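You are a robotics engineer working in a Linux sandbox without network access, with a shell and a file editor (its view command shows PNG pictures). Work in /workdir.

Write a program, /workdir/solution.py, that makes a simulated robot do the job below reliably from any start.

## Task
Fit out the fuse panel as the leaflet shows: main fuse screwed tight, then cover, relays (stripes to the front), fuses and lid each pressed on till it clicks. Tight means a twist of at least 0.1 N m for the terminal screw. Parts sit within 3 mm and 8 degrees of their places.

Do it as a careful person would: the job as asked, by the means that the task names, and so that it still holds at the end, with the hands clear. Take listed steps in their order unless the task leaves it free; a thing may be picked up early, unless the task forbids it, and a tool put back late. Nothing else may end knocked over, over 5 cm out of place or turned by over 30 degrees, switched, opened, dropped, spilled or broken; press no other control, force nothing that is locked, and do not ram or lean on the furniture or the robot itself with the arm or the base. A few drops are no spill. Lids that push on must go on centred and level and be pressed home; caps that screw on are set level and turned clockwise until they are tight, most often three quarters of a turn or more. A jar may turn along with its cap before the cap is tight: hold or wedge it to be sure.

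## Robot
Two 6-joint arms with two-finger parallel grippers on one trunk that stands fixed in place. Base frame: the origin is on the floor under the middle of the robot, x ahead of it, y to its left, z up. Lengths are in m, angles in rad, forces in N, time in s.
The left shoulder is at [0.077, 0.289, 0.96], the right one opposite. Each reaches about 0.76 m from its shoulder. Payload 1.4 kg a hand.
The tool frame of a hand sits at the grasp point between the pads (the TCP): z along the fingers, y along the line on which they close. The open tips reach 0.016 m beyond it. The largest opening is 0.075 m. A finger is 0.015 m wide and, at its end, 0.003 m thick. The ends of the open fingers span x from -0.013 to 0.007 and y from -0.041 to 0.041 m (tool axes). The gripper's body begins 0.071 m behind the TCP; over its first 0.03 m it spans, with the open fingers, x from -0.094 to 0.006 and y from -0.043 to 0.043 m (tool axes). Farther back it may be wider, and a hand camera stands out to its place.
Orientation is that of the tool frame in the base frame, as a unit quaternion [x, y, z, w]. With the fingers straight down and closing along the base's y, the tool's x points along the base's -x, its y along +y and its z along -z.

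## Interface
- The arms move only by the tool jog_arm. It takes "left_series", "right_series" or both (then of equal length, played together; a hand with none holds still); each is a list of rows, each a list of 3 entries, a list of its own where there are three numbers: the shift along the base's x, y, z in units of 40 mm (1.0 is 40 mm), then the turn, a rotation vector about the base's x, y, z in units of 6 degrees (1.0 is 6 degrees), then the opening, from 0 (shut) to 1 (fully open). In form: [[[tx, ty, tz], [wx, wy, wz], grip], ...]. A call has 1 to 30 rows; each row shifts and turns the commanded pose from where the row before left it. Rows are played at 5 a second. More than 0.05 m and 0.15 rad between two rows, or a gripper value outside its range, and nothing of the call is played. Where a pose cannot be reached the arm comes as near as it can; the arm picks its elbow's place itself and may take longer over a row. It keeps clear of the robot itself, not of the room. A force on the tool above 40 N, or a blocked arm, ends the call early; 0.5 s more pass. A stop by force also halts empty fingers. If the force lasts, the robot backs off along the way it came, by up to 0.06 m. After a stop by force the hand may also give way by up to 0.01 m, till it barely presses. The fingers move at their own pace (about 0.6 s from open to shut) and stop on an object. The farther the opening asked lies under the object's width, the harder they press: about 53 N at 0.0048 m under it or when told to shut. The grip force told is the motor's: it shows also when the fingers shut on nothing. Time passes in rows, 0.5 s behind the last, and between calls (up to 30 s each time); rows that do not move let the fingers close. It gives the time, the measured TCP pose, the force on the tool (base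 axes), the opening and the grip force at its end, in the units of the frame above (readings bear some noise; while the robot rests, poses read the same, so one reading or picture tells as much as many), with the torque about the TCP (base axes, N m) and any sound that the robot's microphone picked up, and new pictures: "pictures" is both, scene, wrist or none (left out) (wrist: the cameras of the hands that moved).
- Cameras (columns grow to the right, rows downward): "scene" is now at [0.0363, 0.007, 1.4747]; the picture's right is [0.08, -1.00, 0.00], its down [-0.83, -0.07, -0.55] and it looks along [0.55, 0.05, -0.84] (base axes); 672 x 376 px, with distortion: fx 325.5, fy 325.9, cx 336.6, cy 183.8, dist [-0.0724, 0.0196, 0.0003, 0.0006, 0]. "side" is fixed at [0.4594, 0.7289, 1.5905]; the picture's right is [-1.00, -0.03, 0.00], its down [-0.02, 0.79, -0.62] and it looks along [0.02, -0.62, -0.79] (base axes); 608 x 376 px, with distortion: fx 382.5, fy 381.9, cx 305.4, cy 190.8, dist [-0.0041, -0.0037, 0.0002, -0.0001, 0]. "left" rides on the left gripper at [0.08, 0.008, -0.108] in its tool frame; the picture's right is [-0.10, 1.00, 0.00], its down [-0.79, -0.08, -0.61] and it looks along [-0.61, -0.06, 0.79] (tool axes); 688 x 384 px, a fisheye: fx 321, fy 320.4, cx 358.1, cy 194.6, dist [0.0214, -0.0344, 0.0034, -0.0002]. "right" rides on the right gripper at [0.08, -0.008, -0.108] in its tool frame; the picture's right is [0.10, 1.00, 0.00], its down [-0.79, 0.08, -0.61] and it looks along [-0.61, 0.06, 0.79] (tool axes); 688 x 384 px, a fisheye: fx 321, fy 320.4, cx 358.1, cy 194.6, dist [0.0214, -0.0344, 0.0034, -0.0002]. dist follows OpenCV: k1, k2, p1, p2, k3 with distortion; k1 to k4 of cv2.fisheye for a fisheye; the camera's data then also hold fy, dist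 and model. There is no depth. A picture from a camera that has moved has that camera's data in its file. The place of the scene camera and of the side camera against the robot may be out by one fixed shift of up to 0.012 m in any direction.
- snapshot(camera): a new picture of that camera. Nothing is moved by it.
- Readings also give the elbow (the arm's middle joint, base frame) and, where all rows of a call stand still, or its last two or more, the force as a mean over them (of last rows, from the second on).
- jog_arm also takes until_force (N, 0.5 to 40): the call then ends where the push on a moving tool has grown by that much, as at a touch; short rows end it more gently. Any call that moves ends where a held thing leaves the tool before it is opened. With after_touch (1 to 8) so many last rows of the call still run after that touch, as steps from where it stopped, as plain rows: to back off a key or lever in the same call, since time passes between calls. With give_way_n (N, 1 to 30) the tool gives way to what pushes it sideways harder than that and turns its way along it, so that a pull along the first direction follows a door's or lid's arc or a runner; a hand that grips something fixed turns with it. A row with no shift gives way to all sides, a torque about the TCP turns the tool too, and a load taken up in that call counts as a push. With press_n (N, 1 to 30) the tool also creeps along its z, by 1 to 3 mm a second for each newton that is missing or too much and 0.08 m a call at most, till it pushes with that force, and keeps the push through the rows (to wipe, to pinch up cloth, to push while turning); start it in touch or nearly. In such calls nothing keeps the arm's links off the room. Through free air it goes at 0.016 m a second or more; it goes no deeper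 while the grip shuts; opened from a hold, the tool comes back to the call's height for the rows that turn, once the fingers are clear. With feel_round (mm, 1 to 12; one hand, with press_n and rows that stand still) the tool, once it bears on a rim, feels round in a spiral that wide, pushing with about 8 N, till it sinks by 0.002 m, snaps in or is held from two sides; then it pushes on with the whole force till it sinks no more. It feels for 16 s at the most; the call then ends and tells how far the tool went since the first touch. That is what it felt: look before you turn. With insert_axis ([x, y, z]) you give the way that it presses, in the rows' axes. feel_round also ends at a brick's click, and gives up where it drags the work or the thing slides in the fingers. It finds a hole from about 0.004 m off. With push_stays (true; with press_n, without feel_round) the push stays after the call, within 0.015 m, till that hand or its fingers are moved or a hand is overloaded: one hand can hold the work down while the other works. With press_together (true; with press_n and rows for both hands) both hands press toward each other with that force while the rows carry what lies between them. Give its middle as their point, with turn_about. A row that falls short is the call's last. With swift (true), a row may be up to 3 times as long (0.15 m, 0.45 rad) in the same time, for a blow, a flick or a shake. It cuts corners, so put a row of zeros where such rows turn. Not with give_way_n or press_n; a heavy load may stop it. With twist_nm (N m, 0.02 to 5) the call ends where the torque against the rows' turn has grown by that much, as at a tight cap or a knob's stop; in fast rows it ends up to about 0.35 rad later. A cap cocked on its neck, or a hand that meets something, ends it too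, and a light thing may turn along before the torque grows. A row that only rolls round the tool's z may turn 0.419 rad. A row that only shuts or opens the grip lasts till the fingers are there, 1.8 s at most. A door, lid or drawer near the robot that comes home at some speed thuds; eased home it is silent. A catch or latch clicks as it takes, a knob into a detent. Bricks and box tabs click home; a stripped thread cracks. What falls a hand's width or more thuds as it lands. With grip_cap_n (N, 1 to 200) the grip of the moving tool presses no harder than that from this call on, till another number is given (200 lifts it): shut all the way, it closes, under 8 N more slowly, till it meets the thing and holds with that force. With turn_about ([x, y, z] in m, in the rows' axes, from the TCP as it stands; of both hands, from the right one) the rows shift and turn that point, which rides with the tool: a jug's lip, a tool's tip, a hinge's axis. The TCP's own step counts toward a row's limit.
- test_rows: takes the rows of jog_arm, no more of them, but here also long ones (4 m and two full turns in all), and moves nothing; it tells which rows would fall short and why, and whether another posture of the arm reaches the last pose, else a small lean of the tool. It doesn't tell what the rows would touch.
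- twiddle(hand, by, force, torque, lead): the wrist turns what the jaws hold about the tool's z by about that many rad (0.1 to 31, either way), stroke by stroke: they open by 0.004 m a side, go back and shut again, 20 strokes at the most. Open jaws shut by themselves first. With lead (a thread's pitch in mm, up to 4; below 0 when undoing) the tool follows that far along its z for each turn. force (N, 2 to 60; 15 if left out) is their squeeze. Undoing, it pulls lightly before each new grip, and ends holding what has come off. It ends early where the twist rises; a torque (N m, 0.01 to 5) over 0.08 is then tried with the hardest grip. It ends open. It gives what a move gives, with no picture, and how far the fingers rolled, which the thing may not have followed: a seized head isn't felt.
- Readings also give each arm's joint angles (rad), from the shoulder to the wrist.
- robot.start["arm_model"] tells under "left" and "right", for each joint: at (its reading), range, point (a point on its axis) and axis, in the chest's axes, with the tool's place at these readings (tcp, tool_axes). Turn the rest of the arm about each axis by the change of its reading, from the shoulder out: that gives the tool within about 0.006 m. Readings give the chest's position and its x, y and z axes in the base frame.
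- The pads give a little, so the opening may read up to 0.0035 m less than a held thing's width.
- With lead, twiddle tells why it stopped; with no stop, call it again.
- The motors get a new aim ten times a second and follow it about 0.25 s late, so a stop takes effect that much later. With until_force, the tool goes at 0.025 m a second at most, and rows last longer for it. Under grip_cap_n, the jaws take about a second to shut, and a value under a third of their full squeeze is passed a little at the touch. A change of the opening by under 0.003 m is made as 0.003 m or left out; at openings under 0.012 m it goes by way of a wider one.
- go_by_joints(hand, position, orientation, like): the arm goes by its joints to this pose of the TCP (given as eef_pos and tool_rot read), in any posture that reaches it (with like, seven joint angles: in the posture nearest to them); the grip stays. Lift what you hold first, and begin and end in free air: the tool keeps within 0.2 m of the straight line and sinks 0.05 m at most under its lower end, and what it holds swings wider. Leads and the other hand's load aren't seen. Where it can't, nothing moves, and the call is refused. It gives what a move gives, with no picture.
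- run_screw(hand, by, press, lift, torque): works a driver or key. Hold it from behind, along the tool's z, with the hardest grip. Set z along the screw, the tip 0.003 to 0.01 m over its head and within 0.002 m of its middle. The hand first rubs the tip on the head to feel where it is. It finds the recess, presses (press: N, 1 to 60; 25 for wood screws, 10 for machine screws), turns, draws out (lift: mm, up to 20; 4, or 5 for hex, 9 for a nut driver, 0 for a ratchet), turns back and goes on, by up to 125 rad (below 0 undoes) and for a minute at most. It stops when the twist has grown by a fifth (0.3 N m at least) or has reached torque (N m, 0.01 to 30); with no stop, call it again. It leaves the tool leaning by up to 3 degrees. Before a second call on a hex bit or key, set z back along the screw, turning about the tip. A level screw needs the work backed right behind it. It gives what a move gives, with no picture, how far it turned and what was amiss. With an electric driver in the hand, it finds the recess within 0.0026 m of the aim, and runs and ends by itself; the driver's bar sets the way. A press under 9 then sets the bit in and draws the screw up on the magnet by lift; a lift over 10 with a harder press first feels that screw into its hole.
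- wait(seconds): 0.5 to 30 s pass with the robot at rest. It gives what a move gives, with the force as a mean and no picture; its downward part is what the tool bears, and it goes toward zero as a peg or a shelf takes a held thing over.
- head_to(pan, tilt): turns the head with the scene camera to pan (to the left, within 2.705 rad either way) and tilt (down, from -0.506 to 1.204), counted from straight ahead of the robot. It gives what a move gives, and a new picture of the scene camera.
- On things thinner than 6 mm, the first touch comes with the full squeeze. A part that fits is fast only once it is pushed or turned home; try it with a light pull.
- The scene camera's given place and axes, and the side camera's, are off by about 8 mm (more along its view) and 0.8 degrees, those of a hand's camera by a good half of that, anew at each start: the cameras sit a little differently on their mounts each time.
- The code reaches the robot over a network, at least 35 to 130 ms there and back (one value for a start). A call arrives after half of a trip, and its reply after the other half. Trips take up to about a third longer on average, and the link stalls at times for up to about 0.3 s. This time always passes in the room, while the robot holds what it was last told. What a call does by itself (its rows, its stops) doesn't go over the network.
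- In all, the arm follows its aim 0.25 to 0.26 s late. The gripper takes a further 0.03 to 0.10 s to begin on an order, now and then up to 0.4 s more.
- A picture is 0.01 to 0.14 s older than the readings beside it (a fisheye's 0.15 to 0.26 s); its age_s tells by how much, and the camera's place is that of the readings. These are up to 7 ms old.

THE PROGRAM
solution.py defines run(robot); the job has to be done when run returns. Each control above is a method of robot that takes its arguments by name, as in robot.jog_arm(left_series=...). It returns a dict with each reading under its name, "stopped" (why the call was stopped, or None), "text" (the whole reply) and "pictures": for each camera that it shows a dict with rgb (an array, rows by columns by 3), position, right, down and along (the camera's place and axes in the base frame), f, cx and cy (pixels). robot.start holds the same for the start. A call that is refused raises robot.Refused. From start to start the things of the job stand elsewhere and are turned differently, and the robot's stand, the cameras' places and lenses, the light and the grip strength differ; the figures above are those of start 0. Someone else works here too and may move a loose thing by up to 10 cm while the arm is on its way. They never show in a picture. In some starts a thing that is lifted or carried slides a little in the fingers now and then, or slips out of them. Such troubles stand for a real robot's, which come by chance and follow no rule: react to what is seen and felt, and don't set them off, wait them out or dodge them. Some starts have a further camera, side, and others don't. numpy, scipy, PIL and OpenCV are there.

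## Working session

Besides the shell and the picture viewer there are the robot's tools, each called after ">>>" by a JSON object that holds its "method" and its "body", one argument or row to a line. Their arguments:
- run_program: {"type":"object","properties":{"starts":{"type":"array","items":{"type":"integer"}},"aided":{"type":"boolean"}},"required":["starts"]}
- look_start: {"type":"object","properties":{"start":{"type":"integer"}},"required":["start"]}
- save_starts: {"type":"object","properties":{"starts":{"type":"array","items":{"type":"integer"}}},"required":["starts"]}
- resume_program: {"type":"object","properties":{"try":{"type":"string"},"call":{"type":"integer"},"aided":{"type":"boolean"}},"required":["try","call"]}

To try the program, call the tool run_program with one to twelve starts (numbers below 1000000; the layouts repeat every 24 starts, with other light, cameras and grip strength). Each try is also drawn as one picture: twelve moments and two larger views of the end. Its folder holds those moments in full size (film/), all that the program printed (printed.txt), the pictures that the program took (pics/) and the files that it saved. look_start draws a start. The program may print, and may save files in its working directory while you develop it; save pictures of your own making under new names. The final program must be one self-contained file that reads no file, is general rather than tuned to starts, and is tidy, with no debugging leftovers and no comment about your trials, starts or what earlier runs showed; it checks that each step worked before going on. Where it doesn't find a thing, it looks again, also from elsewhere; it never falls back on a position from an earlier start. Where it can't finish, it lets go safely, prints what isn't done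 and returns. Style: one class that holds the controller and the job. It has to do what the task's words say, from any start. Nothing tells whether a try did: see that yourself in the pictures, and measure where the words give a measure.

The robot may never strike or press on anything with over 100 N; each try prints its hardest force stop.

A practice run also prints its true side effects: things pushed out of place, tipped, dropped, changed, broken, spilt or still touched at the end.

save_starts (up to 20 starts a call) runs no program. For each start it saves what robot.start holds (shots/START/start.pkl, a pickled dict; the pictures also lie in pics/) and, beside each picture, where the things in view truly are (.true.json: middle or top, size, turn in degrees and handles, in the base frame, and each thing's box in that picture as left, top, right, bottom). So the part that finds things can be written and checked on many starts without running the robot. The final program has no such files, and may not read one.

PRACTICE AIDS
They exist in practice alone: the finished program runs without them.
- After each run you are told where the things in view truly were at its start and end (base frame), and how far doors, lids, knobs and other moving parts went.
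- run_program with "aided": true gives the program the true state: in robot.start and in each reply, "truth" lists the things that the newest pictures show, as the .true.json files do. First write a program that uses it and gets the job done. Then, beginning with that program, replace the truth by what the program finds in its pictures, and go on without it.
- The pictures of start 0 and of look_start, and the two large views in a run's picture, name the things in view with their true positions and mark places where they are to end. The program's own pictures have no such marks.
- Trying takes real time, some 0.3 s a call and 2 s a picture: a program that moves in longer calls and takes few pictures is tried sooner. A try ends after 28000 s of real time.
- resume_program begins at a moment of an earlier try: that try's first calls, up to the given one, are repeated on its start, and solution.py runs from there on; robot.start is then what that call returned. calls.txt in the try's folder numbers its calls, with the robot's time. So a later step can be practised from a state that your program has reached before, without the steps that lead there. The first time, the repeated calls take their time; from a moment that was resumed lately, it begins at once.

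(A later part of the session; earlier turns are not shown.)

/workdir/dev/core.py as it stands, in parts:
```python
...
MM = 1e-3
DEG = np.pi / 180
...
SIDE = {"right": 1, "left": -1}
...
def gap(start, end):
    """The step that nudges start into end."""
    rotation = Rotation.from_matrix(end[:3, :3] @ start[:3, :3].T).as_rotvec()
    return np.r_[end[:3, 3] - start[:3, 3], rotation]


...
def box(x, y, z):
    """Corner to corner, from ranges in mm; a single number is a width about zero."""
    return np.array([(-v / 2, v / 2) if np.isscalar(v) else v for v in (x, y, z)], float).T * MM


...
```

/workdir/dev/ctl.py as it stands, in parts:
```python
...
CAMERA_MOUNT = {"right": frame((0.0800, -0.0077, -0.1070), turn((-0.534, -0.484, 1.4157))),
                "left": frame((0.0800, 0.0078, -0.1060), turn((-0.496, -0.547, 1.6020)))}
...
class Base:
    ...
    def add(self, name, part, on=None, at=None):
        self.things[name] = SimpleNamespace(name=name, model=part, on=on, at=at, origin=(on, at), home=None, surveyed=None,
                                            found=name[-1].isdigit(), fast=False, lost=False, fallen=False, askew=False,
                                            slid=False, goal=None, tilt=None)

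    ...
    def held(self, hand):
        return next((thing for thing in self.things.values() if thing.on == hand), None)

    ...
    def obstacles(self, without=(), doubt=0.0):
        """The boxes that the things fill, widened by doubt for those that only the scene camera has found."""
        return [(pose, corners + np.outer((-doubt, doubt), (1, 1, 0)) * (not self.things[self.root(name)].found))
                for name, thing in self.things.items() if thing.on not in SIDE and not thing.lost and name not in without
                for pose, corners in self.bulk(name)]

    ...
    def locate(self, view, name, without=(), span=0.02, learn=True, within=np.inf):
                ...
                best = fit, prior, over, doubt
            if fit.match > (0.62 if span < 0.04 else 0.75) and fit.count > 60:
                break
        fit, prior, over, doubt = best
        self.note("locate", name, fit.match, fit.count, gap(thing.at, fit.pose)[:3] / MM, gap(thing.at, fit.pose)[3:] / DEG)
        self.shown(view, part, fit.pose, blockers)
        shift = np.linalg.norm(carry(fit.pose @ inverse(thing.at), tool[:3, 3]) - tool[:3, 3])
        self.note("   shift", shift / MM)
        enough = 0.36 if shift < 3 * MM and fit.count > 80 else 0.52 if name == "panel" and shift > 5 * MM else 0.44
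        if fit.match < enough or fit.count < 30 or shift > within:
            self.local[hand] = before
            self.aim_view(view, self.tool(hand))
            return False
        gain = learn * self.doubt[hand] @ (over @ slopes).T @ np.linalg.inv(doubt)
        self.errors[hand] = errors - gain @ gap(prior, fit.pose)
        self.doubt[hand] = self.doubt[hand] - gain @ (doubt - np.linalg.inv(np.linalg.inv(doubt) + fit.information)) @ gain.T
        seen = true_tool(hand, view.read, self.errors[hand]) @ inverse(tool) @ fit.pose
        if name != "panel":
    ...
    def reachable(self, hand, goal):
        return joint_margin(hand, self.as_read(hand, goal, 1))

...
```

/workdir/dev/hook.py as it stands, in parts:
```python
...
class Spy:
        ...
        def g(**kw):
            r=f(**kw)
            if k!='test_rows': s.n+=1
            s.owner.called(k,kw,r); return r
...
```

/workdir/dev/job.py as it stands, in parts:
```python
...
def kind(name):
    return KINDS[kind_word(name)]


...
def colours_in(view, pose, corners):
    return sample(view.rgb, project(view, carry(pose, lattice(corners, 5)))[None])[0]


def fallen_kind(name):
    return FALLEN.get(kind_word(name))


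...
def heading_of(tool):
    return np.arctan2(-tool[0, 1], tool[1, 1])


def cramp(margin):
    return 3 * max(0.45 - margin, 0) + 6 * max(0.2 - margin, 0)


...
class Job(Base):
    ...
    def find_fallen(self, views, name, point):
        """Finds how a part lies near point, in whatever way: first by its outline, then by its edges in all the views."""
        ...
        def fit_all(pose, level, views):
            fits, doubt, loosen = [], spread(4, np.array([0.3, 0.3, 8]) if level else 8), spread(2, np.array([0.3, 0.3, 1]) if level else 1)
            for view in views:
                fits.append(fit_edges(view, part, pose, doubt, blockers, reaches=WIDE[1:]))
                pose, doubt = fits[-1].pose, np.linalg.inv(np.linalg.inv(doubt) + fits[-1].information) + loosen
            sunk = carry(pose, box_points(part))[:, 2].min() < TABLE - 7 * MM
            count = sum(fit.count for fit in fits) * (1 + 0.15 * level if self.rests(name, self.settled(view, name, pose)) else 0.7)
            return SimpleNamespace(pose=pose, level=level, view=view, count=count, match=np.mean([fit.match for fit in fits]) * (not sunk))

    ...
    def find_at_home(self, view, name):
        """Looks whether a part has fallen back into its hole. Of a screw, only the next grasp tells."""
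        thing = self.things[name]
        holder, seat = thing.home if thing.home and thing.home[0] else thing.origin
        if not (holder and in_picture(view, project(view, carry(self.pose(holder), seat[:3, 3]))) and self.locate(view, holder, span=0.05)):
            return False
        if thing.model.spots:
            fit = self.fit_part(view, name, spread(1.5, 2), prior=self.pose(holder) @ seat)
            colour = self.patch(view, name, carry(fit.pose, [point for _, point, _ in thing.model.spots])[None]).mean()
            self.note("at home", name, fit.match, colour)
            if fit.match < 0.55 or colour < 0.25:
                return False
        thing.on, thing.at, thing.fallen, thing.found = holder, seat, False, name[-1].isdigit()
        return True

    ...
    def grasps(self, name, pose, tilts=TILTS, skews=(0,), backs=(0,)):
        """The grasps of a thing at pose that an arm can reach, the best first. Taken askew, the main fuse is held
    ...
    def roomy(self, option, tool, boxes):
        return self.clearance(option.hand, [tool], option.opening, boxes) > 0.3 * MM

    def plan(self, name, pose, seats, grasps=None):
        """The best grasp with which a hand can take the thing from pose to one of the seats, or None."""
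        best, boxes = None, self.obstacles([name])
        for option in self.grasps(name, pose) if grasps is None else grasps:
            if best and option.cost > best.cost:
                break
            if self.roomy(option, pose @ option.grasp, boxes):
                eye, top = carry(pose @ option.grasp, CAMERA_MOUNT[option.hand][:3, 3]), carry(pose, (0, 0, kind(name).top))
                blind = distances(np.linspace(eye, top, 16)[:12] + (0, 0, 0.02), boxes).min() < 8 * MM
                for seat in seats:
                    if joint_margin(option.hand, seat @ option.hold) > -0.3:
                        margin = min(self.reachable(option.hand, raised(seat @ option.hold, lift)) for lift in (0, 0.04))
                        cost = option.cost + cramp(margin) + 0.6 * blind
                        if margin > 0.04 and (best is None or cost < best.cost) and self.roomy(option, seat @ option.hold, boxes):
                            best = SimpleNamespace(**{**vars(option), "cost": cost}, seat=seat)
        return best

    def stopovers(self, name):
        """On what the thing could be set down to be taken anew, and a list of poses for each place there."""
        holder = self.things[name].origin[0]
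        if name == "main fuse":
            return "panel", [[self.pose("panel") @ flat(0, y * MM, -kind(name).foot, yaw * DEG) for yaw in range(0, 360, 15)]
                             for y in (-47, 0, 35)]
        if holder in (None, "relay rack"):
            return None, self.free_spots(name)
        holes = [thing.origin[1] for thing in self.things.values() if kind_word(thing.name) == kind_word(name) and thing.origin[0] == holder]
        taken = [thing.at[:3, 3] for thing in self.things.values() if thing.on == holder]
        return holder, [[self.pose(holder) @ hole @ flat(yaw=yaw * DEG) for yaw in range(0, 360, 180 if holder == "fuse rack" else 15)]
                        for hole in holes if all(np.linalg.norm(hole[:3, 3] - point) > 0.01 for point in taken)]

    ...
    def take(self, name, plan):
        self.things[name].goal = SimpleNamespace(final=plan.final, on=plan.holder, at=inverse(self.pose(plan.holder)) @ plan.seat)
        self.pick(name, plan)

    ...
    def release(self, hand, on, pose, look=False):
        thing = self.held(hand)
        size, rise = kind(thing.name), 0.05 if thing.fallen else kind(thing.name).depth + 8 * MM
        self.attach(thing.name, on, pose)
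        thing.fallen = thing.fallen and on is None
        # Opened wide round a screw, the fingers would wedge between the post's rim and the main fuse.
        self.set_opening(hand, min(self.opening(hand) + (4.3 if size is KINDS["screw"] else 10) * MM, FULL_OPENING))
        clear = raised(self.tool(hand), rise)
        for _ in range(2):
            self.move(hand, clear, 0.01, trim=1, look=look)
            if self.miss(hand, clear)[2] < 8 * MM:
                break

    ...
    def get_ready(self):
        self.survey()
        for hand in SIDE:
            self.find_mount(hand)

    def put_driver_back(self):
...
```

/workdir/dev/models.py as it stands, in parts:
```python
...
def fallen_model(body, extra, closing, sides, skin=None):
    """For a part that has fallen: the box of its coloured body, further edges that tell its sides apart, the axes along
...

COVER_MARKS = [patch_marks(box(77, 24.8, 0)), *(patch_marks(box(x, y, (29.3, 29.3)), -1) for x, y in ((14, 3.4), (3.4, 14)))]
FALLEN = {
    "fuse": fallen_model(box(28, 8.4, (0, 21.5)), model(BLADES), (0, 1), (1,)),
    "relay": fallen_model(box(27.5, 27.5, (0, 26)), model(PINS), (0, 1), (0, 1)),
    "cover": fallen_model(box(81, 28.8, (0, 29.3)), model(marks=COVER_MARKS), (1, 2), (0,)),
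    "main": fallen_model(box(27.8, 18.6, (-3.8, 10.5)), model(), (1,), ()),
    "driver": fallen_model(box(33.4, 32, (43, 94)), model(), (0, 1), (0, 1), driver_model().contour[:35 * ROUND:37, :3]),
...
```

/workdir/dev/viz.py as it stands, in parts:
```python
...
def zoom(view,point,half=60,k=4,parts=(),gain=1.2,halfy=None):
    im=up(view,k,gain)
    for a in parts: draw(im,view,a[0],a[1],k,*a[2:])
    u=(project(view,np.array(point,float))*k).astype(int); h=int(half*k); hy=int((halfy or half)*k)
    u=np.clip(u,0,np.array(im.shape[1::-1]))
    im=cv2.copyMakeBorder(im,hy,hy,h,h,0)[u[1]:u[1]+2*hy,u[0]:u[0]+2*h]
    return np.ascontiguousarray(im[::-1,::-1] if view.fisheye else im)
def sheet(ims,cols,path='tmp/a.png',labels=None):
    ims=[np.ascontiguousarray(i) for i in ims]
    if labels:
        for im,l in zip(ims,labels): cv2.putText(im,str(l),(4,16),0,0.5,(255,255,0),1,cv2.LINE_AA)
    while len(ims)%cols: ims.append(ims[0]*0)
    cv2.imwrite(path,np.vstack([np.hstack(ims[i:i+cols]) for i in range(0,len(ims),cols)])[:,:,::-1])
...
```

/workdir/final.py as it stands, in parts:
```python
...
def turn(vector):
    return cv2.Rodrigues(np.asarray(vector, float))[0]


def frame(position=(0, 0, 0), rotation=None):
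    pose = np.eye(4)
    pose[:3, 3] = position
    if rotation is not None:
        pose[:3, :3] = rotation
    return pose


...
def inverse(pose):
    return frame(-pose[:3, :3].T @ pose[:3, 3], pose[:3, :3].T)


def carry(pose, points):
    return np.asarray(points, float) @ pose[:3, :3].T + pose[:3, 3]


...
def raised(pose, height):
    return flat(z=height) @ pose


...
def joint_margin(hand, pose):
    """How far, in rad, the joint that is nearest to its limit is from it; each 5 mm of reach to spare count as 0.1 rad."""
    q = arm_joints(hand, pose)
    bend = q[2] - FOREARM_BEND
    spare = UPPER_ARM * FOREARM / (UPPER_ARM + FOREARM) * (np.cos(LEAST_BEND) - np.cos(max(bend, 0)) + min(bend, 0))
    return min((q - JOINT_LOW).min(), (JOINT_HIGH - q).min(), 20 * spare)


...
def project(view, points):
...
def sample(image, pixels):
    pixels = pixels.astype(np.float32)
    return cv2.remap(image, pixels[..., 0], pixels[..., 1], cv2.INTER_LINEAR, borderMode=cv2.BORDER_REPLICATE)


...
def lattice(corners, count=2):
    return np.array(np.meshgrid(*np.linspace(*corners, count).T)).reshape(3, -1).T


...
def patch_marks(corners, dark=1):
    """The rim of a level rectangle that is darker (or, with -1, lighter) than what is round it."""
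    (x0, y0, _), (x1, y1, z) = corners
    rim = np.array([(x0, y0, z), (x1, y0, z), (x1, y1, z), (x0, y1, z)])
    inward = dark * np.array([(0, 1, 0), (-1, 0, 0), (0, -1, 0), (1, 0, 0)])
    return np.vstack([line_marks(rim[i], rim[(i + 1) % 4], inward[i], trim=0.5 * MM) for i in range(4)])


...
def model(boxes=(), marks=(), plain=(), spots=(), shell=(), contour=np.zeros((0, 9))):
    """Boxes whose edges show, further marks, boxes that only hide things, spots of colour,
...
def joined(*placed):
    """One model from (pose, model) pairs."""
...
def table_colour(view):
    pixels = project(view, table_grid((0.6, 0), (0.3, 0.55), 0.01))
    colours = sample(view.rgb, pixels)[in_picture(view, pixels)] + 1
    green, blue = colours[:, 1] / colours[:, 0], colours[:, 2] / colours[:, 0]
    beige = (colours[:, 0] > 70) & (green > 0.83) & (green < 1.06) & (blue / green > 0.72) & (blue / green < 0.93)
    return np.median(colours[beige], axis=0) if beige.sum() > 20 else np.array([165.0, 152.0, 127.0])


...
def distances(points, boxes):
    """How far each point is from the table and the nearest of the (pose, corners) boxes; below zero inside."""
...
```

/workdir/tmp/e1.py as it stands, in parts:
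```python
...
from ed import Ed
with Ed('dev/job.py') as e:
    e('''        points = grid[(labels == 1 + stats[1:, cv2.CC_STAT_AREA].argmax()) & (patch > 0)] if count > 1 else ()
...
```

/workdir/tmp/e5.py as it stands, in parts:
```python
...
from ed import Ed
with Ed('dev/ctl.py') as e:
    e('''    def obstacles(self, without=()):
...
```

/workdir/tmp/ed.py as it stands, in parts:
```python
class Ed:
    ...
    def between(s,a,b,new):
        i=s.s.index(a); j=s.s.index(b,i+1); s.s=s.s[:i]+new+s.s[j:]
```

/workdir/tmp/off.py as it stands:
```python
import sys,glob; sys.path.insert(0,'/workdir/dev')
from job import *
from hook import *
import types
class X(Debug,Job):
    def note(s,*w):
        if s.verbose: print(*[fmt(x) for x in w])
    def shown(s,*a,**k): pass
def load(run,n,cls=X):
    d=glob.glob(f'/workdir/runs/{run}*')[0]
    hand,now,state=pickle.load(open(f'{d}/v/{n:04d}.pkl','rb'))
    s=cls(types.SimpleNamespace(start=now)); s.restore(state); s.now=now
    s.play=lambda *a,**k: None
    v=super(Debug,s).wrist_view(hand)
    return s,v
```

```bash
cd /workdir/tmp; grep -l "fallen cover" ../runs/06[89]*/dbg.txt; cat > cv1.py <<'E'
from off import *
import time
CASES=[("070_start76",n) for n in (206,219,231,243,255,266,289,302,315,327,363,376)]+[("069_start73",84),("069_start73",87)]
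def get(run,n):
    views=[]
    for k in (n-2,n-1,n):
        s,v=load(run,k); views.append(v)
    P=[]
    for v in views:
        T=v.pose@inverse(s.mount[v.hand]); P.append((v.pose[:3,3][:2],np.array([np.cos(heading_of(T)),np.sin(heading_of(T))])))
    A=sum(np.eye(2)-np.outer(d,d) for _,d in P); b=sum((np.eye(2)-np.outer(d,d))@p for p,d in P); p=np.r_[np.linalg.solve(A,b),TABLE]
    return s,views,p
if __name__=='__main__':
  for run,n in CASES:
    s,views,p=get(run,n)
    s2,_=load(run,n+1) if os.path.exists(f'../runs/{run}/v/{n+1:04d}.pkl') else (None,None)
    if s2 is None or not s2.things['cover'].fallen: print('skip',run,n); continue
    pose=s2.things['cover'].at; shape=fallen_kind('cover'); mid=frame(shape.middle)
    print(run,n,'up',pose[2,:3].round(1))
    for q in range(4):
        P=pose@mid@frame(rotation=turn((q*np.pi/2,0,0)))@inverse(mid); out=[]
        for v in views:
            face=carry(P,lattice(box(60,14,(29.3,29.3)),7)); cen=carry(P,lattice(box(9,9,(29.3,29.3)),7))
            ray=v.pose[:3,3]-cen.mean(0); c=ray@P[:3,2]/np.linalg.norm(ray)
            if c<0.1: out.append('   --   '*3); continue
            body=sample(v.rgb,project(v,carry(P,lattice(box(70,20,(4,25)),7)))[None])[0]
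            f=sample(v.rgb,project(v,face)[None])[0]; g=sample(v.rgb,project(v,cen)[None])[0]
            tc=table_colour(v)
            out.append('c%.2f w%.2f d%.2f r%.2f'%(c,np.percentile(g[:,1]/g[:,0],85),np.median(f[:,0])/np.percentile(body[:,0],85),np.median(f[:,0])/tc[0]))
        print('   ',q,'n_z %.1f'%P[2,2],' | '.join(out))
E
python cv1.py
```

```text
../runs/069_start73/dbg.txt
070_start76 206 up [ 0.00  0.00 -1.00]
    0 n_z -1.0    --      --      --    |    --      --      --    |    --      --      --   
    1 n_z -0.0    --      --      --    |    --      --      --    |    --      --      --   
    2 n_z 1.0 c0.83 w0.13 d0.50 r0.34 | c0.82 w0.09 d0.53 r0.27 | c0.77 w0.28 d0.69 r0.35
    3 n_z 0.0 c0.37 w0.39 d0.60 r0.42 | c0.51 w0.31 d0.75 r0.37 | c0.10 w0.68 d0.91 r0.49
070_start76 219 up [ 0.00  0.00 -1.00]
    0 n_z -1.0    --      --      --    |    --      --      --    |    --      --      --   
    1 n_z -0.0    --      --      --    |    --      --      --    |    --      --      --   
    2 n_z 1.0 c0.86 w0.33 d0.56 r0.39 | c0.85 w0.46 d0.53 r0.40 | c0.87 w0.32 d0.50 r0.40
    3 n_z 0.0 c0.42 w0.38 d0.85 r0.61 | c0.28 w0.46 d0.81 r0.62 | c0.39 w0.41 d0.79 r0.63
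070_start76 231 up [1.00 0.00 0.00]
    0 n_z 0.0    --      --      --    | c0.29 w0.77 d0.65 r0.61 |    --      --      --   
    1 n_z 0.0    --      --      --    |    --      --      --    |    --      --      --   
    2 n_z 0.0    --      --      --    |    --      --      --    | c0.17 w0.14 d0.34 r0.35
    3 n_z 0.0 c0.48 w0.31 d0.81 r0.75 | c0.35 w0.38 d0.81 r0.77 | c0.41 w0.37 d0.75 r0.78
070_start76 243 up [ 0.00 -1.00  0.00]
    0 n_z 0.0    --      --      --    |    --      --      --    |    --      --      --   
    1 n_z 1.0 c0.86 w0.91 d0.96 r1.02 | c0.87 w0.88 d0.98 r1.03 | c0.86 w0.91 d0.96 r1.07
    2 n_z 0.0 c0.35 w0.41 d0.65 r0.69 | c0.13 w0.69 d0.72 r0.76 | c0.43 w0.38 d0.65 r0.72
    3 n_z -1.0    --      --      --    |    --      --      --    |    --      --      --   
070_start76 255 up [1.00 0.00 0.00]
    0 n_z 0.0 c0.27 w0.81 d0.83 r0.71 | c0.52 w0.81 d0.72 r0.66 |    --      --      --   
    1 n_z 0.0    --      --      --    |    --      --      --    |    --      --      --   
    2 n_z 0.0    --      --      --    |    --      --      --    |    --      --      --   
    3 n_z 0.0 c0.45 w0.32 d0.95 r0.81 | c0.17 w0.50 d0.93 r0.86 | c0.57 w0.30 d0.94 r0.83
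070_start76 266 up [1.00 0.00 0.00]
    0 n_z 0.0 c0.41 w0.83 d0.68 r0.63 | c0.61 w0.84 d0.66 r0.62 |    --      --      --   
    1 n_z 0.0    --      --      --    |    --      --      --    |    --      --      --   
    2 n_z 0.0    --      --      --    |    --      --      --    |    --      --      --   
    3 n_z 0.0 c0.44 w0.33 d0.88 r0.80 | c0.18 w0.51 d0.92 r0.85 | c0.55 w0.30 d0.84 r0.82
070_start76 289 up [ 0.00 -1.00  0.00]
    0 n_z 0.0    --      --      --    |    --      --      --    |    --      --      --   
    1 n_z 1.0 c0.84 w0.89 d0.95 r1.01 | c0.85 w0.89 d0.95 r1.00 | c0.85 w0.90 d0.93 r1.09
    2 n_z 0.0 c0.46 w0.35 d0.62 r0.66 | c0.35 w0.40 d0.64 r0.67 | c0.39 w0.39 d0.58 r0.68
    3 n_z -1.0    --      --      --    |    --      --      --    |    --      --      --   
070_start76 302 up [-1.00  0.00  0.00]
    0 n_z 0.0 c0.43 w0.77 d0.88 r0.81 | c0.49 w0.83 d0.82 r0.77 | c0.21 w0.80 d0.80 r0.81
    1 n_z 0.0 c0.17 w0.49 d0.92 r0.84 |    --      --      --    | c0.42 w0.34 d0.84 r0.85
    2 n_z 0.0    --      --      --    |    --      --      --    |    --      --      --   
    3 n_z 0.0    --      --      --    |    --      --      --    |    --      --      --   
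070_start76 315 up [0.00 1.00 0.00]
    0 n_z 0.0    --      --      --    |    --      --      --    |    --      --      --   
    1 n_z -1.0    --      --      --    |    --      --      --    |    --      --      --   
    2 n_z -0.0 c0.41 w0.36 d0.66 r0.74 | c0.30 w0.42 d0.68 r0.73 | c0.36 w0.39 d0.61 r0.75
    3 n_z 1.0 c0.87 w0.89 d0.98 r1.09 | c0.87 w0.88 d0.95 r1.03 | c0.87 w0.90 d0.92 r1.13
070_start76 327 up [-1.00  0.00  0.00]
    0 n_z 0.0 c0.43 w0.85 d0.89 r0.80 | c0.49 w0.86 d0.83 r0.75 | c0.21 w0.80 d0.79 r0.81
    1 n_z 0.0 c0.17 w0.49 d0.94 r0.87 |    --      --      --    | c0.41 w0.35 d0.84 r0.87
    2 n_z 0.0    --      --      --    |    --      --      --    |    --      --      --   
    3 n_z 0.0    --      --      --    |    --      --      --    |    --      --      --   
070_start76 363 up [ 0.00 -1.00  0.00]
    0 n_z 0.0    --      --      --    |    --      --      --    |    --      --      --   
    1 n_z 1.0 c0.86 w0.90 d0.97 r1.06 | c0.86 w0.89 d0.95 r1.02 | c0.86 w0.90 d0.92 r1.12
    2 n_z 0.0 c0.43 w0.35 d0.67 r0.74 | c0.31 w0.41 d0.68 r0.73 | c0.36 w0.40 d0.62 r0.76
    3 n_z -1.0    --      --      --    |    --      --      --    |    --      --      --   
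070_start76 376 up [1.00 0.00 0.00]
    0 n_z 0.0 c0.46 w0.86 d0.90 r0.81 | c0.51 w0.85 d0.86 r0.77 | c0.24 w0.81 d0.79 r0.80
    1 n_z 0.0    --      --      --    |    --      --      --    |    --      --      --   
    2 n_z 0.0    --      --      --    |    --      --      --    |    --      --      --   
    3 n_z 0.0 c0.16 w0.51 d0.97 r0.88 |    --      --      --    | c0.41 w0.34 d0.85 r0.86
069_start73 84 up [0.00 1.00 0.00]
    0 n_z 0.0    --      --      --    |    --      --      --    |    --      --      --   
    1 n_z -1.0    --      --      --    |    --      --      --    |    --      --      --   
    2 n_z -0.0 c0.19 w0.52 d0.63 r0.74 | c0.50 w0.34 d0.53 r0.58 |    --      --      --   
    3 n_z 1.0 c0.66 w0.85 d0.87 r1.02 | c0.73 w0.86 d1.00 r1.09 | c0.56 w0.83 d0.99 r1.17
skip 069_start73 87
```

```bash
cd /workdir; cat build.py; cat tmp/replay_built.py; head -5 runs/070_start78/calls.txt; ls runs/070_start78 runs/070_start78/pics | head -50; cat tmp/ed.py; cat dev/viz.py; df -h /workdir | tail -1
```

```text
"""Merges dev/{core,models,ctl,job}.py into one file without the development hooks."""
import ast, re, sys
DEBUG={'note','shown','force','height'}
def strip(path):
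    src=open(path).read(); tree=ast.parse(src); lines=src.split('\n'); drop=set()
    for node in ast.walk(tree):
        if isinstance(node,ast.FunctionDef) and node.name in('note','shown'):
            drop|=set(range(node.lineno,node.end_lineno+2))
        elif isinstance(node,ast.ClassDef) and node.name=='Trouble':
            drop|=set(range(node.lineno,node.end_lineno+3))
        elif isinstance(node,ast.ImportFrom) and node.names[0].name=='*':
            drop.add(node.lineno)
        elif isinstance(node,ast.Expr) and isinstance(node.value,ast.Call) and isinstance(node.value.func,ast.Attribute) \
                and isinstance(node.value.func.value,ast.Name) and node.value.func.value.id=='self' and node.value.func.attr in DEBUG:
            drop|=set(range(node.lineno,node.end_lineno+1))
    for node in ast.walk(tree):
        if isinstance(node,(ast.For,ast.If)) and all(b.lineno in drop for b in node.body) and not node.orelse:
            drop|=set(range(node.lineno,node.end_lineno+1))
    return '\n'.join(l for i,l in enumerate(lines,1) if i not in drop).strip('\n')
core,models,ctl,job=(strip(f'dev/{n}.py') for n in('core','models','ctl','job'))
ctl_head,ctl_body=ctl.split('class Base:\n'); job_head,job_body=job.split('class Job(Base):\n')
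HEAD='''"""Fits out a fuse panel: main fuse and its two screws, cover, four relays, eight fuses and the lid.

The scene camera finds the things roughly. The hands' cameras then fit edge models to them, which also
teaches how far each arm truly lies from its readings. Every step is checked, and tried again if need be.
"""
'''
text=HEAD+core+'\n\n\n'+models+'\n\n\n'+ctl_head.strip('\n')+'\n'+job_head.strip('\n')+'\n\n\n'+'class FusePanelJob:\n    """Holds the robot, what is known of its arms and of the things, and the steps of the job."""\n\n'+ctl_body+'\n\n'+job_body+'\n\n\ndef run(robot):\n    FusePanelJob(robot).run()\n'
text=text.replace('Trouble','RuntimeError')
ast.parse(text)
open(sys.argv[1] if len(sys.argv)>1 else 'final.py','w').write(text)
print(len(text.split('\n')),'lines')
"""Feeds the built file with the recorded replies of a run, and compares the calls it makes."""
import sys, pickle, glob, json, importlib.util, numpy as np, time
from PIL import Image
run,start,path=sys.argv[1],sys.argv[2],sys.argv[3]
D=glob.glob(f'/workdir/runs/{run}*')[0]
R=[]
with open(D+'/replies.pkl','rb') as f:
    while True:
        try: R.append(pickle.load(f))
        except EOFError: break
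spec=importlib.util.spec_from_file_location('built',path); B=importlib.util.module_from_spec(spec); spec.loader.exec_module(B)
scenes=sorted(glob.glob(D+'/pics/*_scene.png'))[1:]
def flatn(x):
    if isinstance(x,(list,tuple)): return [z for y in x for z in flatn(y)]
    return [x]
class Stop(BaseException): pass
class Robot:
    Refused=Exception
    def __init__(s): s.start=pickle.load(open(f'/workdir/shots/{start}/start.pkl','rb')); s.i=0; s.worst=0
    def call(s,k,kw):
        n,k0,kw0,r=R[s.i]; s.i+=1
        if k!=k0 or kw.keys()!=kw0.keys(): print('DIFFERENT',n,k,k0,kw.keys(),kw0.keys()); raise Stop
        for key in kw:
            a,b=flatn(kw[key]),flatn(kw0[key])
            if len(a)!=len(b): print('LENGTH',n,key); raise Stop
            if not isinstance(a[0],str):
                d=np.abs(np.array(a,float)-np.array(b,float)).max()
                if d>s.worst*1.5+1e-4: print(n,key,'diff',d)
                s.worst=max(s.worst,d)
        r=dict(r); r['pictures']={}
        try: r['pictures']=pickle.load(open(f'{D}/v/{n:04d}.pkl','rb'))[1]['pictures']
        except FileNotFoundError: pass
        if k=='head_to':
            p=scenes.pop(0); r['pictures']={'scene':dict(json.load(open(p[:-3]+'json')),rgb=np.array(Image.open(p).convert('RGB')))}
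        return r
    def jog_arm(s,**kw): return s.call('jog_arm',kw)
    def head_to(s,**kw): return s.call('head_to',kw)
sys.path.insert(0,'/workdir/dev')
r=Robot()
try: B.run(r)
except Stop: pass
print('calls',r.i,'of',len(R),'worst',r.worst,'cpu',time.process_time())
1 3.5 s jog_arm
2 4.6 s head_to
3 7.3 s jog_arm
4 8.6 s jog_arm
5 9.6 s jog_arm
runs/070_start78:
calls.txt
ck_end.pkl
ck_s1.pkl
ck_s10.pkl
ck_s11.pkl
ck_s12.pkl
ck_s13.pkl
ck_s14.pkl
ck_s15.pkl
ck_s16.pkl
ck_s17.pkl
ck_s18.pkl
ck_s19.pkl
ck_s2.pkl
ck_s20.pkl
ck_s3.pkl
ck_s4.pkl
ck_s5.pkl
ck_s6.pkl
ck_s7.pkl
ck_s8.pkl
ck_s9.pkl
dbg.txt
film
film.png
pics
printed.txt
replies.pkl
solution.py
v

runs/070_start78/pics:
000_left.json
000_left.png
000_right.json
000_right.png
000_scene.json
000_scene.png
000_side.json
000_side.png
002_scene.json
002_scene.png
003_right.json
003_right.png
004_right.json
004_right.png
005_left.json
005_left.png
006_left.json
class Ed:
    def __init__(s,p): s.p='/workdir/'+p; s.s=open(s.p).read()
    def __enter__(s): return s
    def __exit__(s,*a):
        if a[0] is None: open(s.p,'w').write(s.s)
    def __call__(s,a,b,n=1):
        assert s.s.count(a)>=1,('MISSING',a)
        assert n==0 or s.s.count(a)==n,('COUNT',s.s.count(a),a)
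        s.s=s.s.replace(a,b)
    def between(s,a,b,new):
        i=s.s.index(a); j=s.s.index(b,i+1); s.s=s.s[:i]+new+s.s[j:]
from core import *
import pickle, json
def up(view,k=2.0,gain=1.2):
    return np.ascontiguousarray(np.clip(cv2.resize(view.rgb,None,fx=k,fy=k,interpolation=cv2.INTER_CUBIC)*gain,0,255).astype(np.uint8))
def draw(im,view,part,pose,k=2.0,col=(0,255,0),blockers=()):
    m=visible_marks(view,part,pose,blockers)
    for u in project(view,carry(pose,m[:,:3])):
        cv2.circle(im,tuple(int(round(v*16)) for v in (u+.5)*k-.5),int(16*min(1.5,max(1,k/3.5))),col,-1,cv2.LINE_AA,4)
    return im
def zoom(view,point,half=60,k=4,parts=(),gain=1.2,halfy=None):
    im=up(view,k,gain)
    for a in parts: draw(im,view,a[0],a[1],k,*a[2:])
    u=(project(view,np.array(point,float))*k).astype(int); h=int(half*k); hy=int((halfy or half)*k)
    u=np.clip(u,0,np.array(im.shape[1::-1]))
    im=cv2.copyMakeBorder(im,hy,hy,h,h,0)[u[1]:u[1]+2*hy,u[0]:u[0]+2*h]
    return np.ascontiguousarray(im[::-1,::-1] if view.fisheye else im)
def sheet(ims,cols,path='tmp/a.png',labels=None):
    ims=[np.ascontiguousarray(i) for i in ims]
    if labels:
        for im,l in zip(ims,labels): cv2.putText(im,str(l),(4,16),0,0.5,(255,255,0),1,cv2.LINE_AA)
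    while len(ims)%cols: ims.append(ims[0]*0)
    cv2.imwrite(path,np.vstack([np.hstack(ims[i:i+cols]) for i in range(0,len(ims),cols)])[:,:,::-1])
def ortho(view,pose,z,size,res):
    a=np.arange(size[0]/2,-size[0]/2,-res); b=np.arange(size[1]/2,-size[1]/2,-res)
    A,B=np.meshgrid(a,b,indexing='ij')
    return sample(view.rgb,project(view,carry(pose,np.stack([A,B,A*0+z],-1))))
def grid(im,size,res,step=0.005):
    im=np.ascontiguousarray(np.clip(im,0,255).astype(np.uint8))
    for a in np.arange(-0.2,0.2001,step):
        for b in np.arange(-0.2,0.2001,step):
            big=abs(a/step/4-round(a/step/4))<.01 and abs(b/step/4-round(b/step/4))<.01
            cv2.circle(im,(int(round((size[1]/2-b)/res)),int(round((size[0]/2-a)/res))),2 if big else 0,(255,0,0) if abs(a)+abs(b)<1e-6 else (0,255,255),-1)
    return im
/dev/vda        252G   10G   72G  13% /
```

```bash
cd /workdir; cat > tmp/e6.py <<'E'
import sys; sys.path.insert(0,'/workdir/tmp')
from ed import Ed
with Ed('dev/models.py') as e:
    e('''COVER_MARKS = [patch_marks(box(77, 24.8, 0)), *(patch_marks(box(x, y, (29.3, 29.3)), -1) for x, y in ((14, 3.4), (3.4, 14)))]
''','')
    e('model(marks=COVER_MARKS)','model()')
with Ed('dev/ctl.py') as e:
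    e('slid=False, goal=None, tilt=None)','slid=False, goal=None, tilt=None, plan=None, amiss=[])')
    e('''        enough = 0.36 if shift < 3 * MM and fit.count > 80 else 0.52 if name == "panel" and shift > 5 * MM else 0.44
''','''        enough = 0.36 if shift < 3 * MM and fit.count > 80 else 0.44
        if name == "panel":
            enough = 0.28 if shift < 1.5 * MM and hand in self.learnt else 0.52 if shift > 5 * MM else enough
''')
with Ed('dev/job.py') as e:
    e('''def fallen_kind(name):''','''def cover_looks(view, pose):
    """From -1 to 1, how well the picture shows the cover's white cross, or else its dark hollow, where it would be at pose."""
    ray = view.pose[:3, 3] - carry(pose, FALLEN["cover"].middle)
    facing = ray @ pose[:3, 2] / np.linalg.norm(ray)
    if facing > 0:
        red, green, _ = colours_in(view, pose, box(9, 9, (29.3, 29.3))).T
        looks = (np.percentile(green / (red + 1), 85) - 0.62) / 0.2
    else:
        looks = (0.5 - np.median(colours_in(view, pose, box(60, 14, 0))[:, 0]) / table_colour(view)[0]) / 0.15
    return np.clip(looks, -1, 1) * np.clip(4 * abs(facing) - 0.8, 0, 1)


def fallen_kind(name):''')
    e('''            return SimpleNamespace(pose=pose, level=level, view=view, count=count,''','''            if name == "cover":
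                count *= 1 + 0.08 * sum(cover_looks(other, pose) for other in views)
            return SimpleNamespace(pose=pose, level=level, view=view, count=count,''')
    e.between('''    def plan(self, name, pose, seats, grasps=None):''','''    def stopovers(''','''    def plan(self, name, pose, seats, grasps=None):
        """The best grasp with which a hand can take the thing from pose to one of the seats, or None.
        Grasps with which the camera sees little, and those like one that has gone amiss, count as worse."""
        best, boxes, size = None, self.obstacles([name]), kind(name)
        for option in self.grasps(name, pose) if grasps is None else grasps:
            if best and option.cost > best.cost:
                break
            if self.roomy(option, pose @ option.grasp, boxes):
                eye = carry(option.grasp, CAMERA_MOUNT[option.hand][:3, 3])
                blind = distances(carry(raised(pose, 0.02), np.linspace(eye, (0, 0, size.top), 16)[:12]), boxes).min() < 8 * MM
                amiss = sum(old.hand == option.hand and np.linalg.norm(gap(old.grasp, option.grasp)[3:]) < 9 * DEG for old in self.things[name].amiss)
                for seat in seats:
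                    if joint_margin(option.hand, seat @ option.hold) > -0.3:
                        margin = min(self.reachable(option.hand, raised(seat @ option.hold, lift)) for lift in (0, 0.04))
                        cost = option.cost + cramp(margin) + 0.6 * blind + 0.4 * amiss
                        if margin > 0.04 and (best is None or cost < best.cost) and self.roomy(option, seat @ option.hold, boxes):
                            cost += 0.8 * (distances(carry(raised(seat, 0.02), np.outer((0.9, 0.8, 0.7), eye)), boxes).min() < 8 * MM)
                            if best is None or cost < best.cost:
                                best = SimpleNamespace(**{**vars(option), "cost": cost}, seat=seat)
        return best

''')
    e('''        self.things[name].goal = SimpleNamespace(final=plan.final, on=plan.holder, at=inverse(self.pose(plan.holder)) @ plan.seat)
''','''        thing = self.things[name]
        thing.plan, thing.goal = plan, SimpleNamespace(final=plan.final, on=plan.holder, at=inverse(self.pose(plan.holder)) @ plan.seat)
''')
    e('''        thing.fallen = thing.fallen and on is None
''','''        thing.fallen, thing.plan = thing.fallen and on is None, None
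''')
    e('''        for hand in SIDE:
            tool, thing = self.tool(hand), self.held(hand)
            if tool[2, 3]''','''        for thing in self.things.values():
            thing.amiss, thing.plan = thing.amiss + [thing.plan] * bool(thing.plan), None
        for hand in SIDE:
            tool, thing = self.tool(hand), self.held(hand)
            if tool[2, 3]''')
E
python tmp/e6.py; cd tmp; cat > cv2t.py <<'E'
from cv1 import *
for run,n in CASES[int(sys.argv[1])::2]:
    s,views,p=get(run,n); s.things['cover'].lost=True
    s.note=lambda *w: print(run,n,*[fmt(x) for x in w]) if w[0] in('fallen',) else None
    t0=time.time(); ok=s.find_fallen(views,'cover',p); t=s.things['cover']; print('   ->',ok,t.fallen,'up',t.at[2,:3].round(1),'z axis',t.at[:3,2].round(1),f'{time.time()-t0:.0f}s',flush=True)
E
(OMP_NUM_THREADS=1 python cv2t.py 0 > o0.txt & OMP_NUM_THREADS=1 python cv2t.py 1 > o1.txt; wait); cat o0.txt o1.txt | cut -c1-250
```

```text
070_start76 206 fallen cover [(0.0, 331, False, [0.02, -0.02, -1.0]), (0.0, 207, False, [0.02, 0.02, 1.0]), (0.0, 206, False, [-0.02, -0.02, 1.0]), (0.0, 334, False, [-0.01, 0.02, -1.0]), (0.0, 304, False, [-0.04, 1.0, -0.01]), (0.0, 301, False, [0.0
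   -> False False up [ 0.00 -0.00  1.00] z axis [-0.00  0.00  1.00] 24s
070_start76 231 fallen cover [(0.88, 476, True, [1.0, -0.01, 0.01]), (0.88, 476, True, [-1.0, 0.01, 0.01]), (0.88, 476, True, [-1.0, 0.01, 0.01]), (0.88, 474, True, [1.0, -0.01, 0.01]), (0.88, 433, True, [1.0, 0.01, -0.01]), (0.88, 432, True, [-1.0, 
   -> True True up [1.00 0.00 0.00] z axis [-0.20 -1.00  0.00] 25s
070_start76 255 fallen cover [(0.89, 476, True, [1.0, -0.01, 0.0]), (0.89, 475, True, [1.0, -0.01, 0.0]), (0.89, 475, True, [-1.0, 0.01, 0.0]), (0.89, 474, True, [-1.0, 0.01, 0.0]), (0.91, 419, False, [1.0, -0.03, 0.0]), (0.91, 418, False, [-1.0, 0.0
   -> True True up [1.00 0.00 0.00] z axis [-0.60 -0.80  0.00] 28s
070_start76 289 fallen cover [(0.86, 519, True, [0.01, 0.01, 1.0]), (0.86, 519, True, [-0.01, -0.01, 1.0]), (0.86, 519, True, [-0.01, -0.01, 1.0]), (0.86, 519, True, [0.01, 0.01, 1.0]), (0.86, 452, False, [-0.02, -0.01, 1.0]), (0.86, 452, False, [-0.
   -> True False up [0.00 0.00 1.00] z axis [0.00 0.00 1.00] 35s
070_start76 315 fallen cover [(0.84, 510, True, [0.02, 0.01, 1.0]), (0.84, 509, True, [-0.02, -0.01, 1.0]), (0.84, 509, True, [-0.02, -0.01, 1.0]), (0.84, 507, True, [0.02, 0.01, 1.0]), (0.86, 450, False, [0.03, 0.01, 1.0]), (0.85, 448, False, [-0.03
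   -> True False up [0.00 0.00 1.00] z axis [0.00 0.00 1.00] 29s
070_start76 363 fallen cover [(0.8, 486, True, [0.01, 0.01, 1.0]), (0.8, 486, True, [-0.01, -0.01, 1.0]), (0.8, 486, True, [0.01, 0.01, 1.0]), (0.8, 486, True, [-0.01, -0.01, 1.0]), (0.84, 445, False, [-0.03, -0.01, 1.0]), (0.84, 445, False, [0.03, 0
   -> True False up [0.00 0.00 1.00] z axis [0.00 0.00 1.00] 28s
069_start73 84 fallen cover [(0.78, 503, True, [-0.0, -0.01, 1.0]), (0.78, 501, True, [-0.0, -0.01, 1.0]), (0.78, 501, True, [0.0, 0.01, 1.0]), (0.78, 499, True, [0.0, 0.01, 1.0]), (0.82, 453, False, [0.02, 0.01, 1.0]), (0.82, 453, False, [0.02, 0.01
   -> True False up [0.00 0.00 1.00] z axis [0.00 0.00 1.00] 33s
070_start76 219 fallen cover [(0.0, 265, False, [0.01, 1.0, 0.1]), (0.0, 270, False, [0.01, -1.0, -0.1]), (0.0, 270, False, [-0.01, 1.0, -0.1]), (0.0, 264, False, [-0.01, -1.0, 0.1]), (0.0, 395, False, [-0.01, -0.09, -1.0]), (0.0, 394, False, [0.01, 
   -> False True up [ 0.00  0.00 -1.00] z axis [ 0.00  0.00 -1.00] 23s
070_start76 243 fallen cover [(0.81, 487, True, [-0.0, -0.01, 1.0]), (0.81, 487, True, [0.0, 0.01, 1.0]), (0.8, 484, True, [-0.0, -0.01, 1.0]), (0.8, 484, True, [0.0, 0.01, 1.0]), (0.81, 426, False, [-0.01, -0.01, 1.0]), (0.81, 426, False, [0.01, 0.0
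   -> True False up [0.00 0.00 1.00] z axis [0.00 0.00 1.00] 25s
070_start76 266 fallen cover [(0.89, 520, True, [-1.0, 0.01, 0.01]), (0.89, 520, True, [-1.0, 0.01, 0.01]), (0.89, 518, True, [1.0, -0.01, 0.01]), (0.89, 518, True, [1.0, -0.01, 0.01]), (0.9, 459, False, [1.0, -0.01, 0.01]), (0.9, 458, False, [-1.0, 
   -> True True up [-1.00  0.00  0.00] z axis [-0.60 -0.80  0.00] 28s
070_start76 302 fallen cover [(0.92, 555, True, [1.0, -0.0, 0.0]), (0.92, 554, True, [-1.0, 0.0, 0.0]), (0.92, 554, True, [1.0, -0.0, 0.0]), (0.92, 554, True, [-1.0, 0.0, 0.0]), (0.92, 482, False, [-1.0, 0.0, 0.0]), (0.92, 482, False, [-1.0, 0.0, 0.0
   -> True True up [1.00 0.00 0.00] z axis [-1.00 -0.30  0.00] 29s
070_start76 327 fallen cover [(0.92, 563, True, [-1.0, 0.01, -0.0]), (0.92, 561, True, [-1.0, 0.01, -0.0]), (0.92, 560, True, [1.0, -0.01, -0.0]), (0.92, 559, True, [1.0, -0.01, -0.0]), (0.93, 494, False, [-1.0, 0.0, -0.0]), (0.93, 493, False, [-1.0,
   -> True True up [-1.00  0.00  0.00] z axis [-1.00 -0.20  0.00] 29s
070_start76 376 fallen cover [(0.93, 572, True, [-1.0, 0.01, -0.0]), (0.93, 570, True, [1.0, -0.01, -0.0]), (0.93, 569, True, [-1.0, 0.01, -0.0]), (0.92, 568, True, [1.0, -0.01, -0.0]), (0.94, 502, False, [-1.0, 0.0, -0.0]), (0.94, 502, False, [-1.0,
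   -> True True up [-1.00  0.00  0.00] z axis [-1.00 -0.20  0.00] 31s
069_start73 87 fallen cover [(0.88, 565, True, [0.02, 0.0, 1.0]), (0.88, 564, True, [0.02, 0.0, 1.0]), (0.88, 564, True, [-0.02, -0.0, 1.0]), (0.88, 564, True, [-0.02, -0.0, 1.0]), (0.91, 505, False, [0.03, 0.0, 1.0]), (0.91, 505, False, [-0.03, -0.0
   -> True False up [0.00 0.00 1.00] z axis [0.00 0.00 1.00] 29s
```

```bash
cd /workdir; cat > tmp/e7.py <<'E'
import sys; sys.path.insert(0,'/workdir/tmp')
from ed import Ed
with Ed('dev/models.py') as e:
    e('"cover": fallen_model(box(81, 28.8, (0, 29.3)), model(),','"cover": fallen_model(box(81, 28.8, (0, 29.3)), model(marks=[patch_marks(box(77, 24.8, 0))]),')
with Ed('dev/job.py') as e:
    e('count *= 1 + 0.08 * sum(','count *= 1 + 0.12 * sum(')
E
python tmp/e7.py; cd tmp; cat > cv3.py <<'E'
from cv1 import *
ims=[]
for run,n in CASES[:2]:
    s,views,p=get(run,n); s2,_=load(run,n+1); P=s2.things['cover'].at
    part=joined((np.eye(4),s.things['cover'].model),(np.eye(4),fallen_kind('cover').extra))
    for v in views: ims.append(zoom(v,carry(P,(0,0,0.015)),80,3.2,[(part,P)],1.5))
sheet(ims,3,'a.png')
E
python cv3.py
```

```text
(no output)
```

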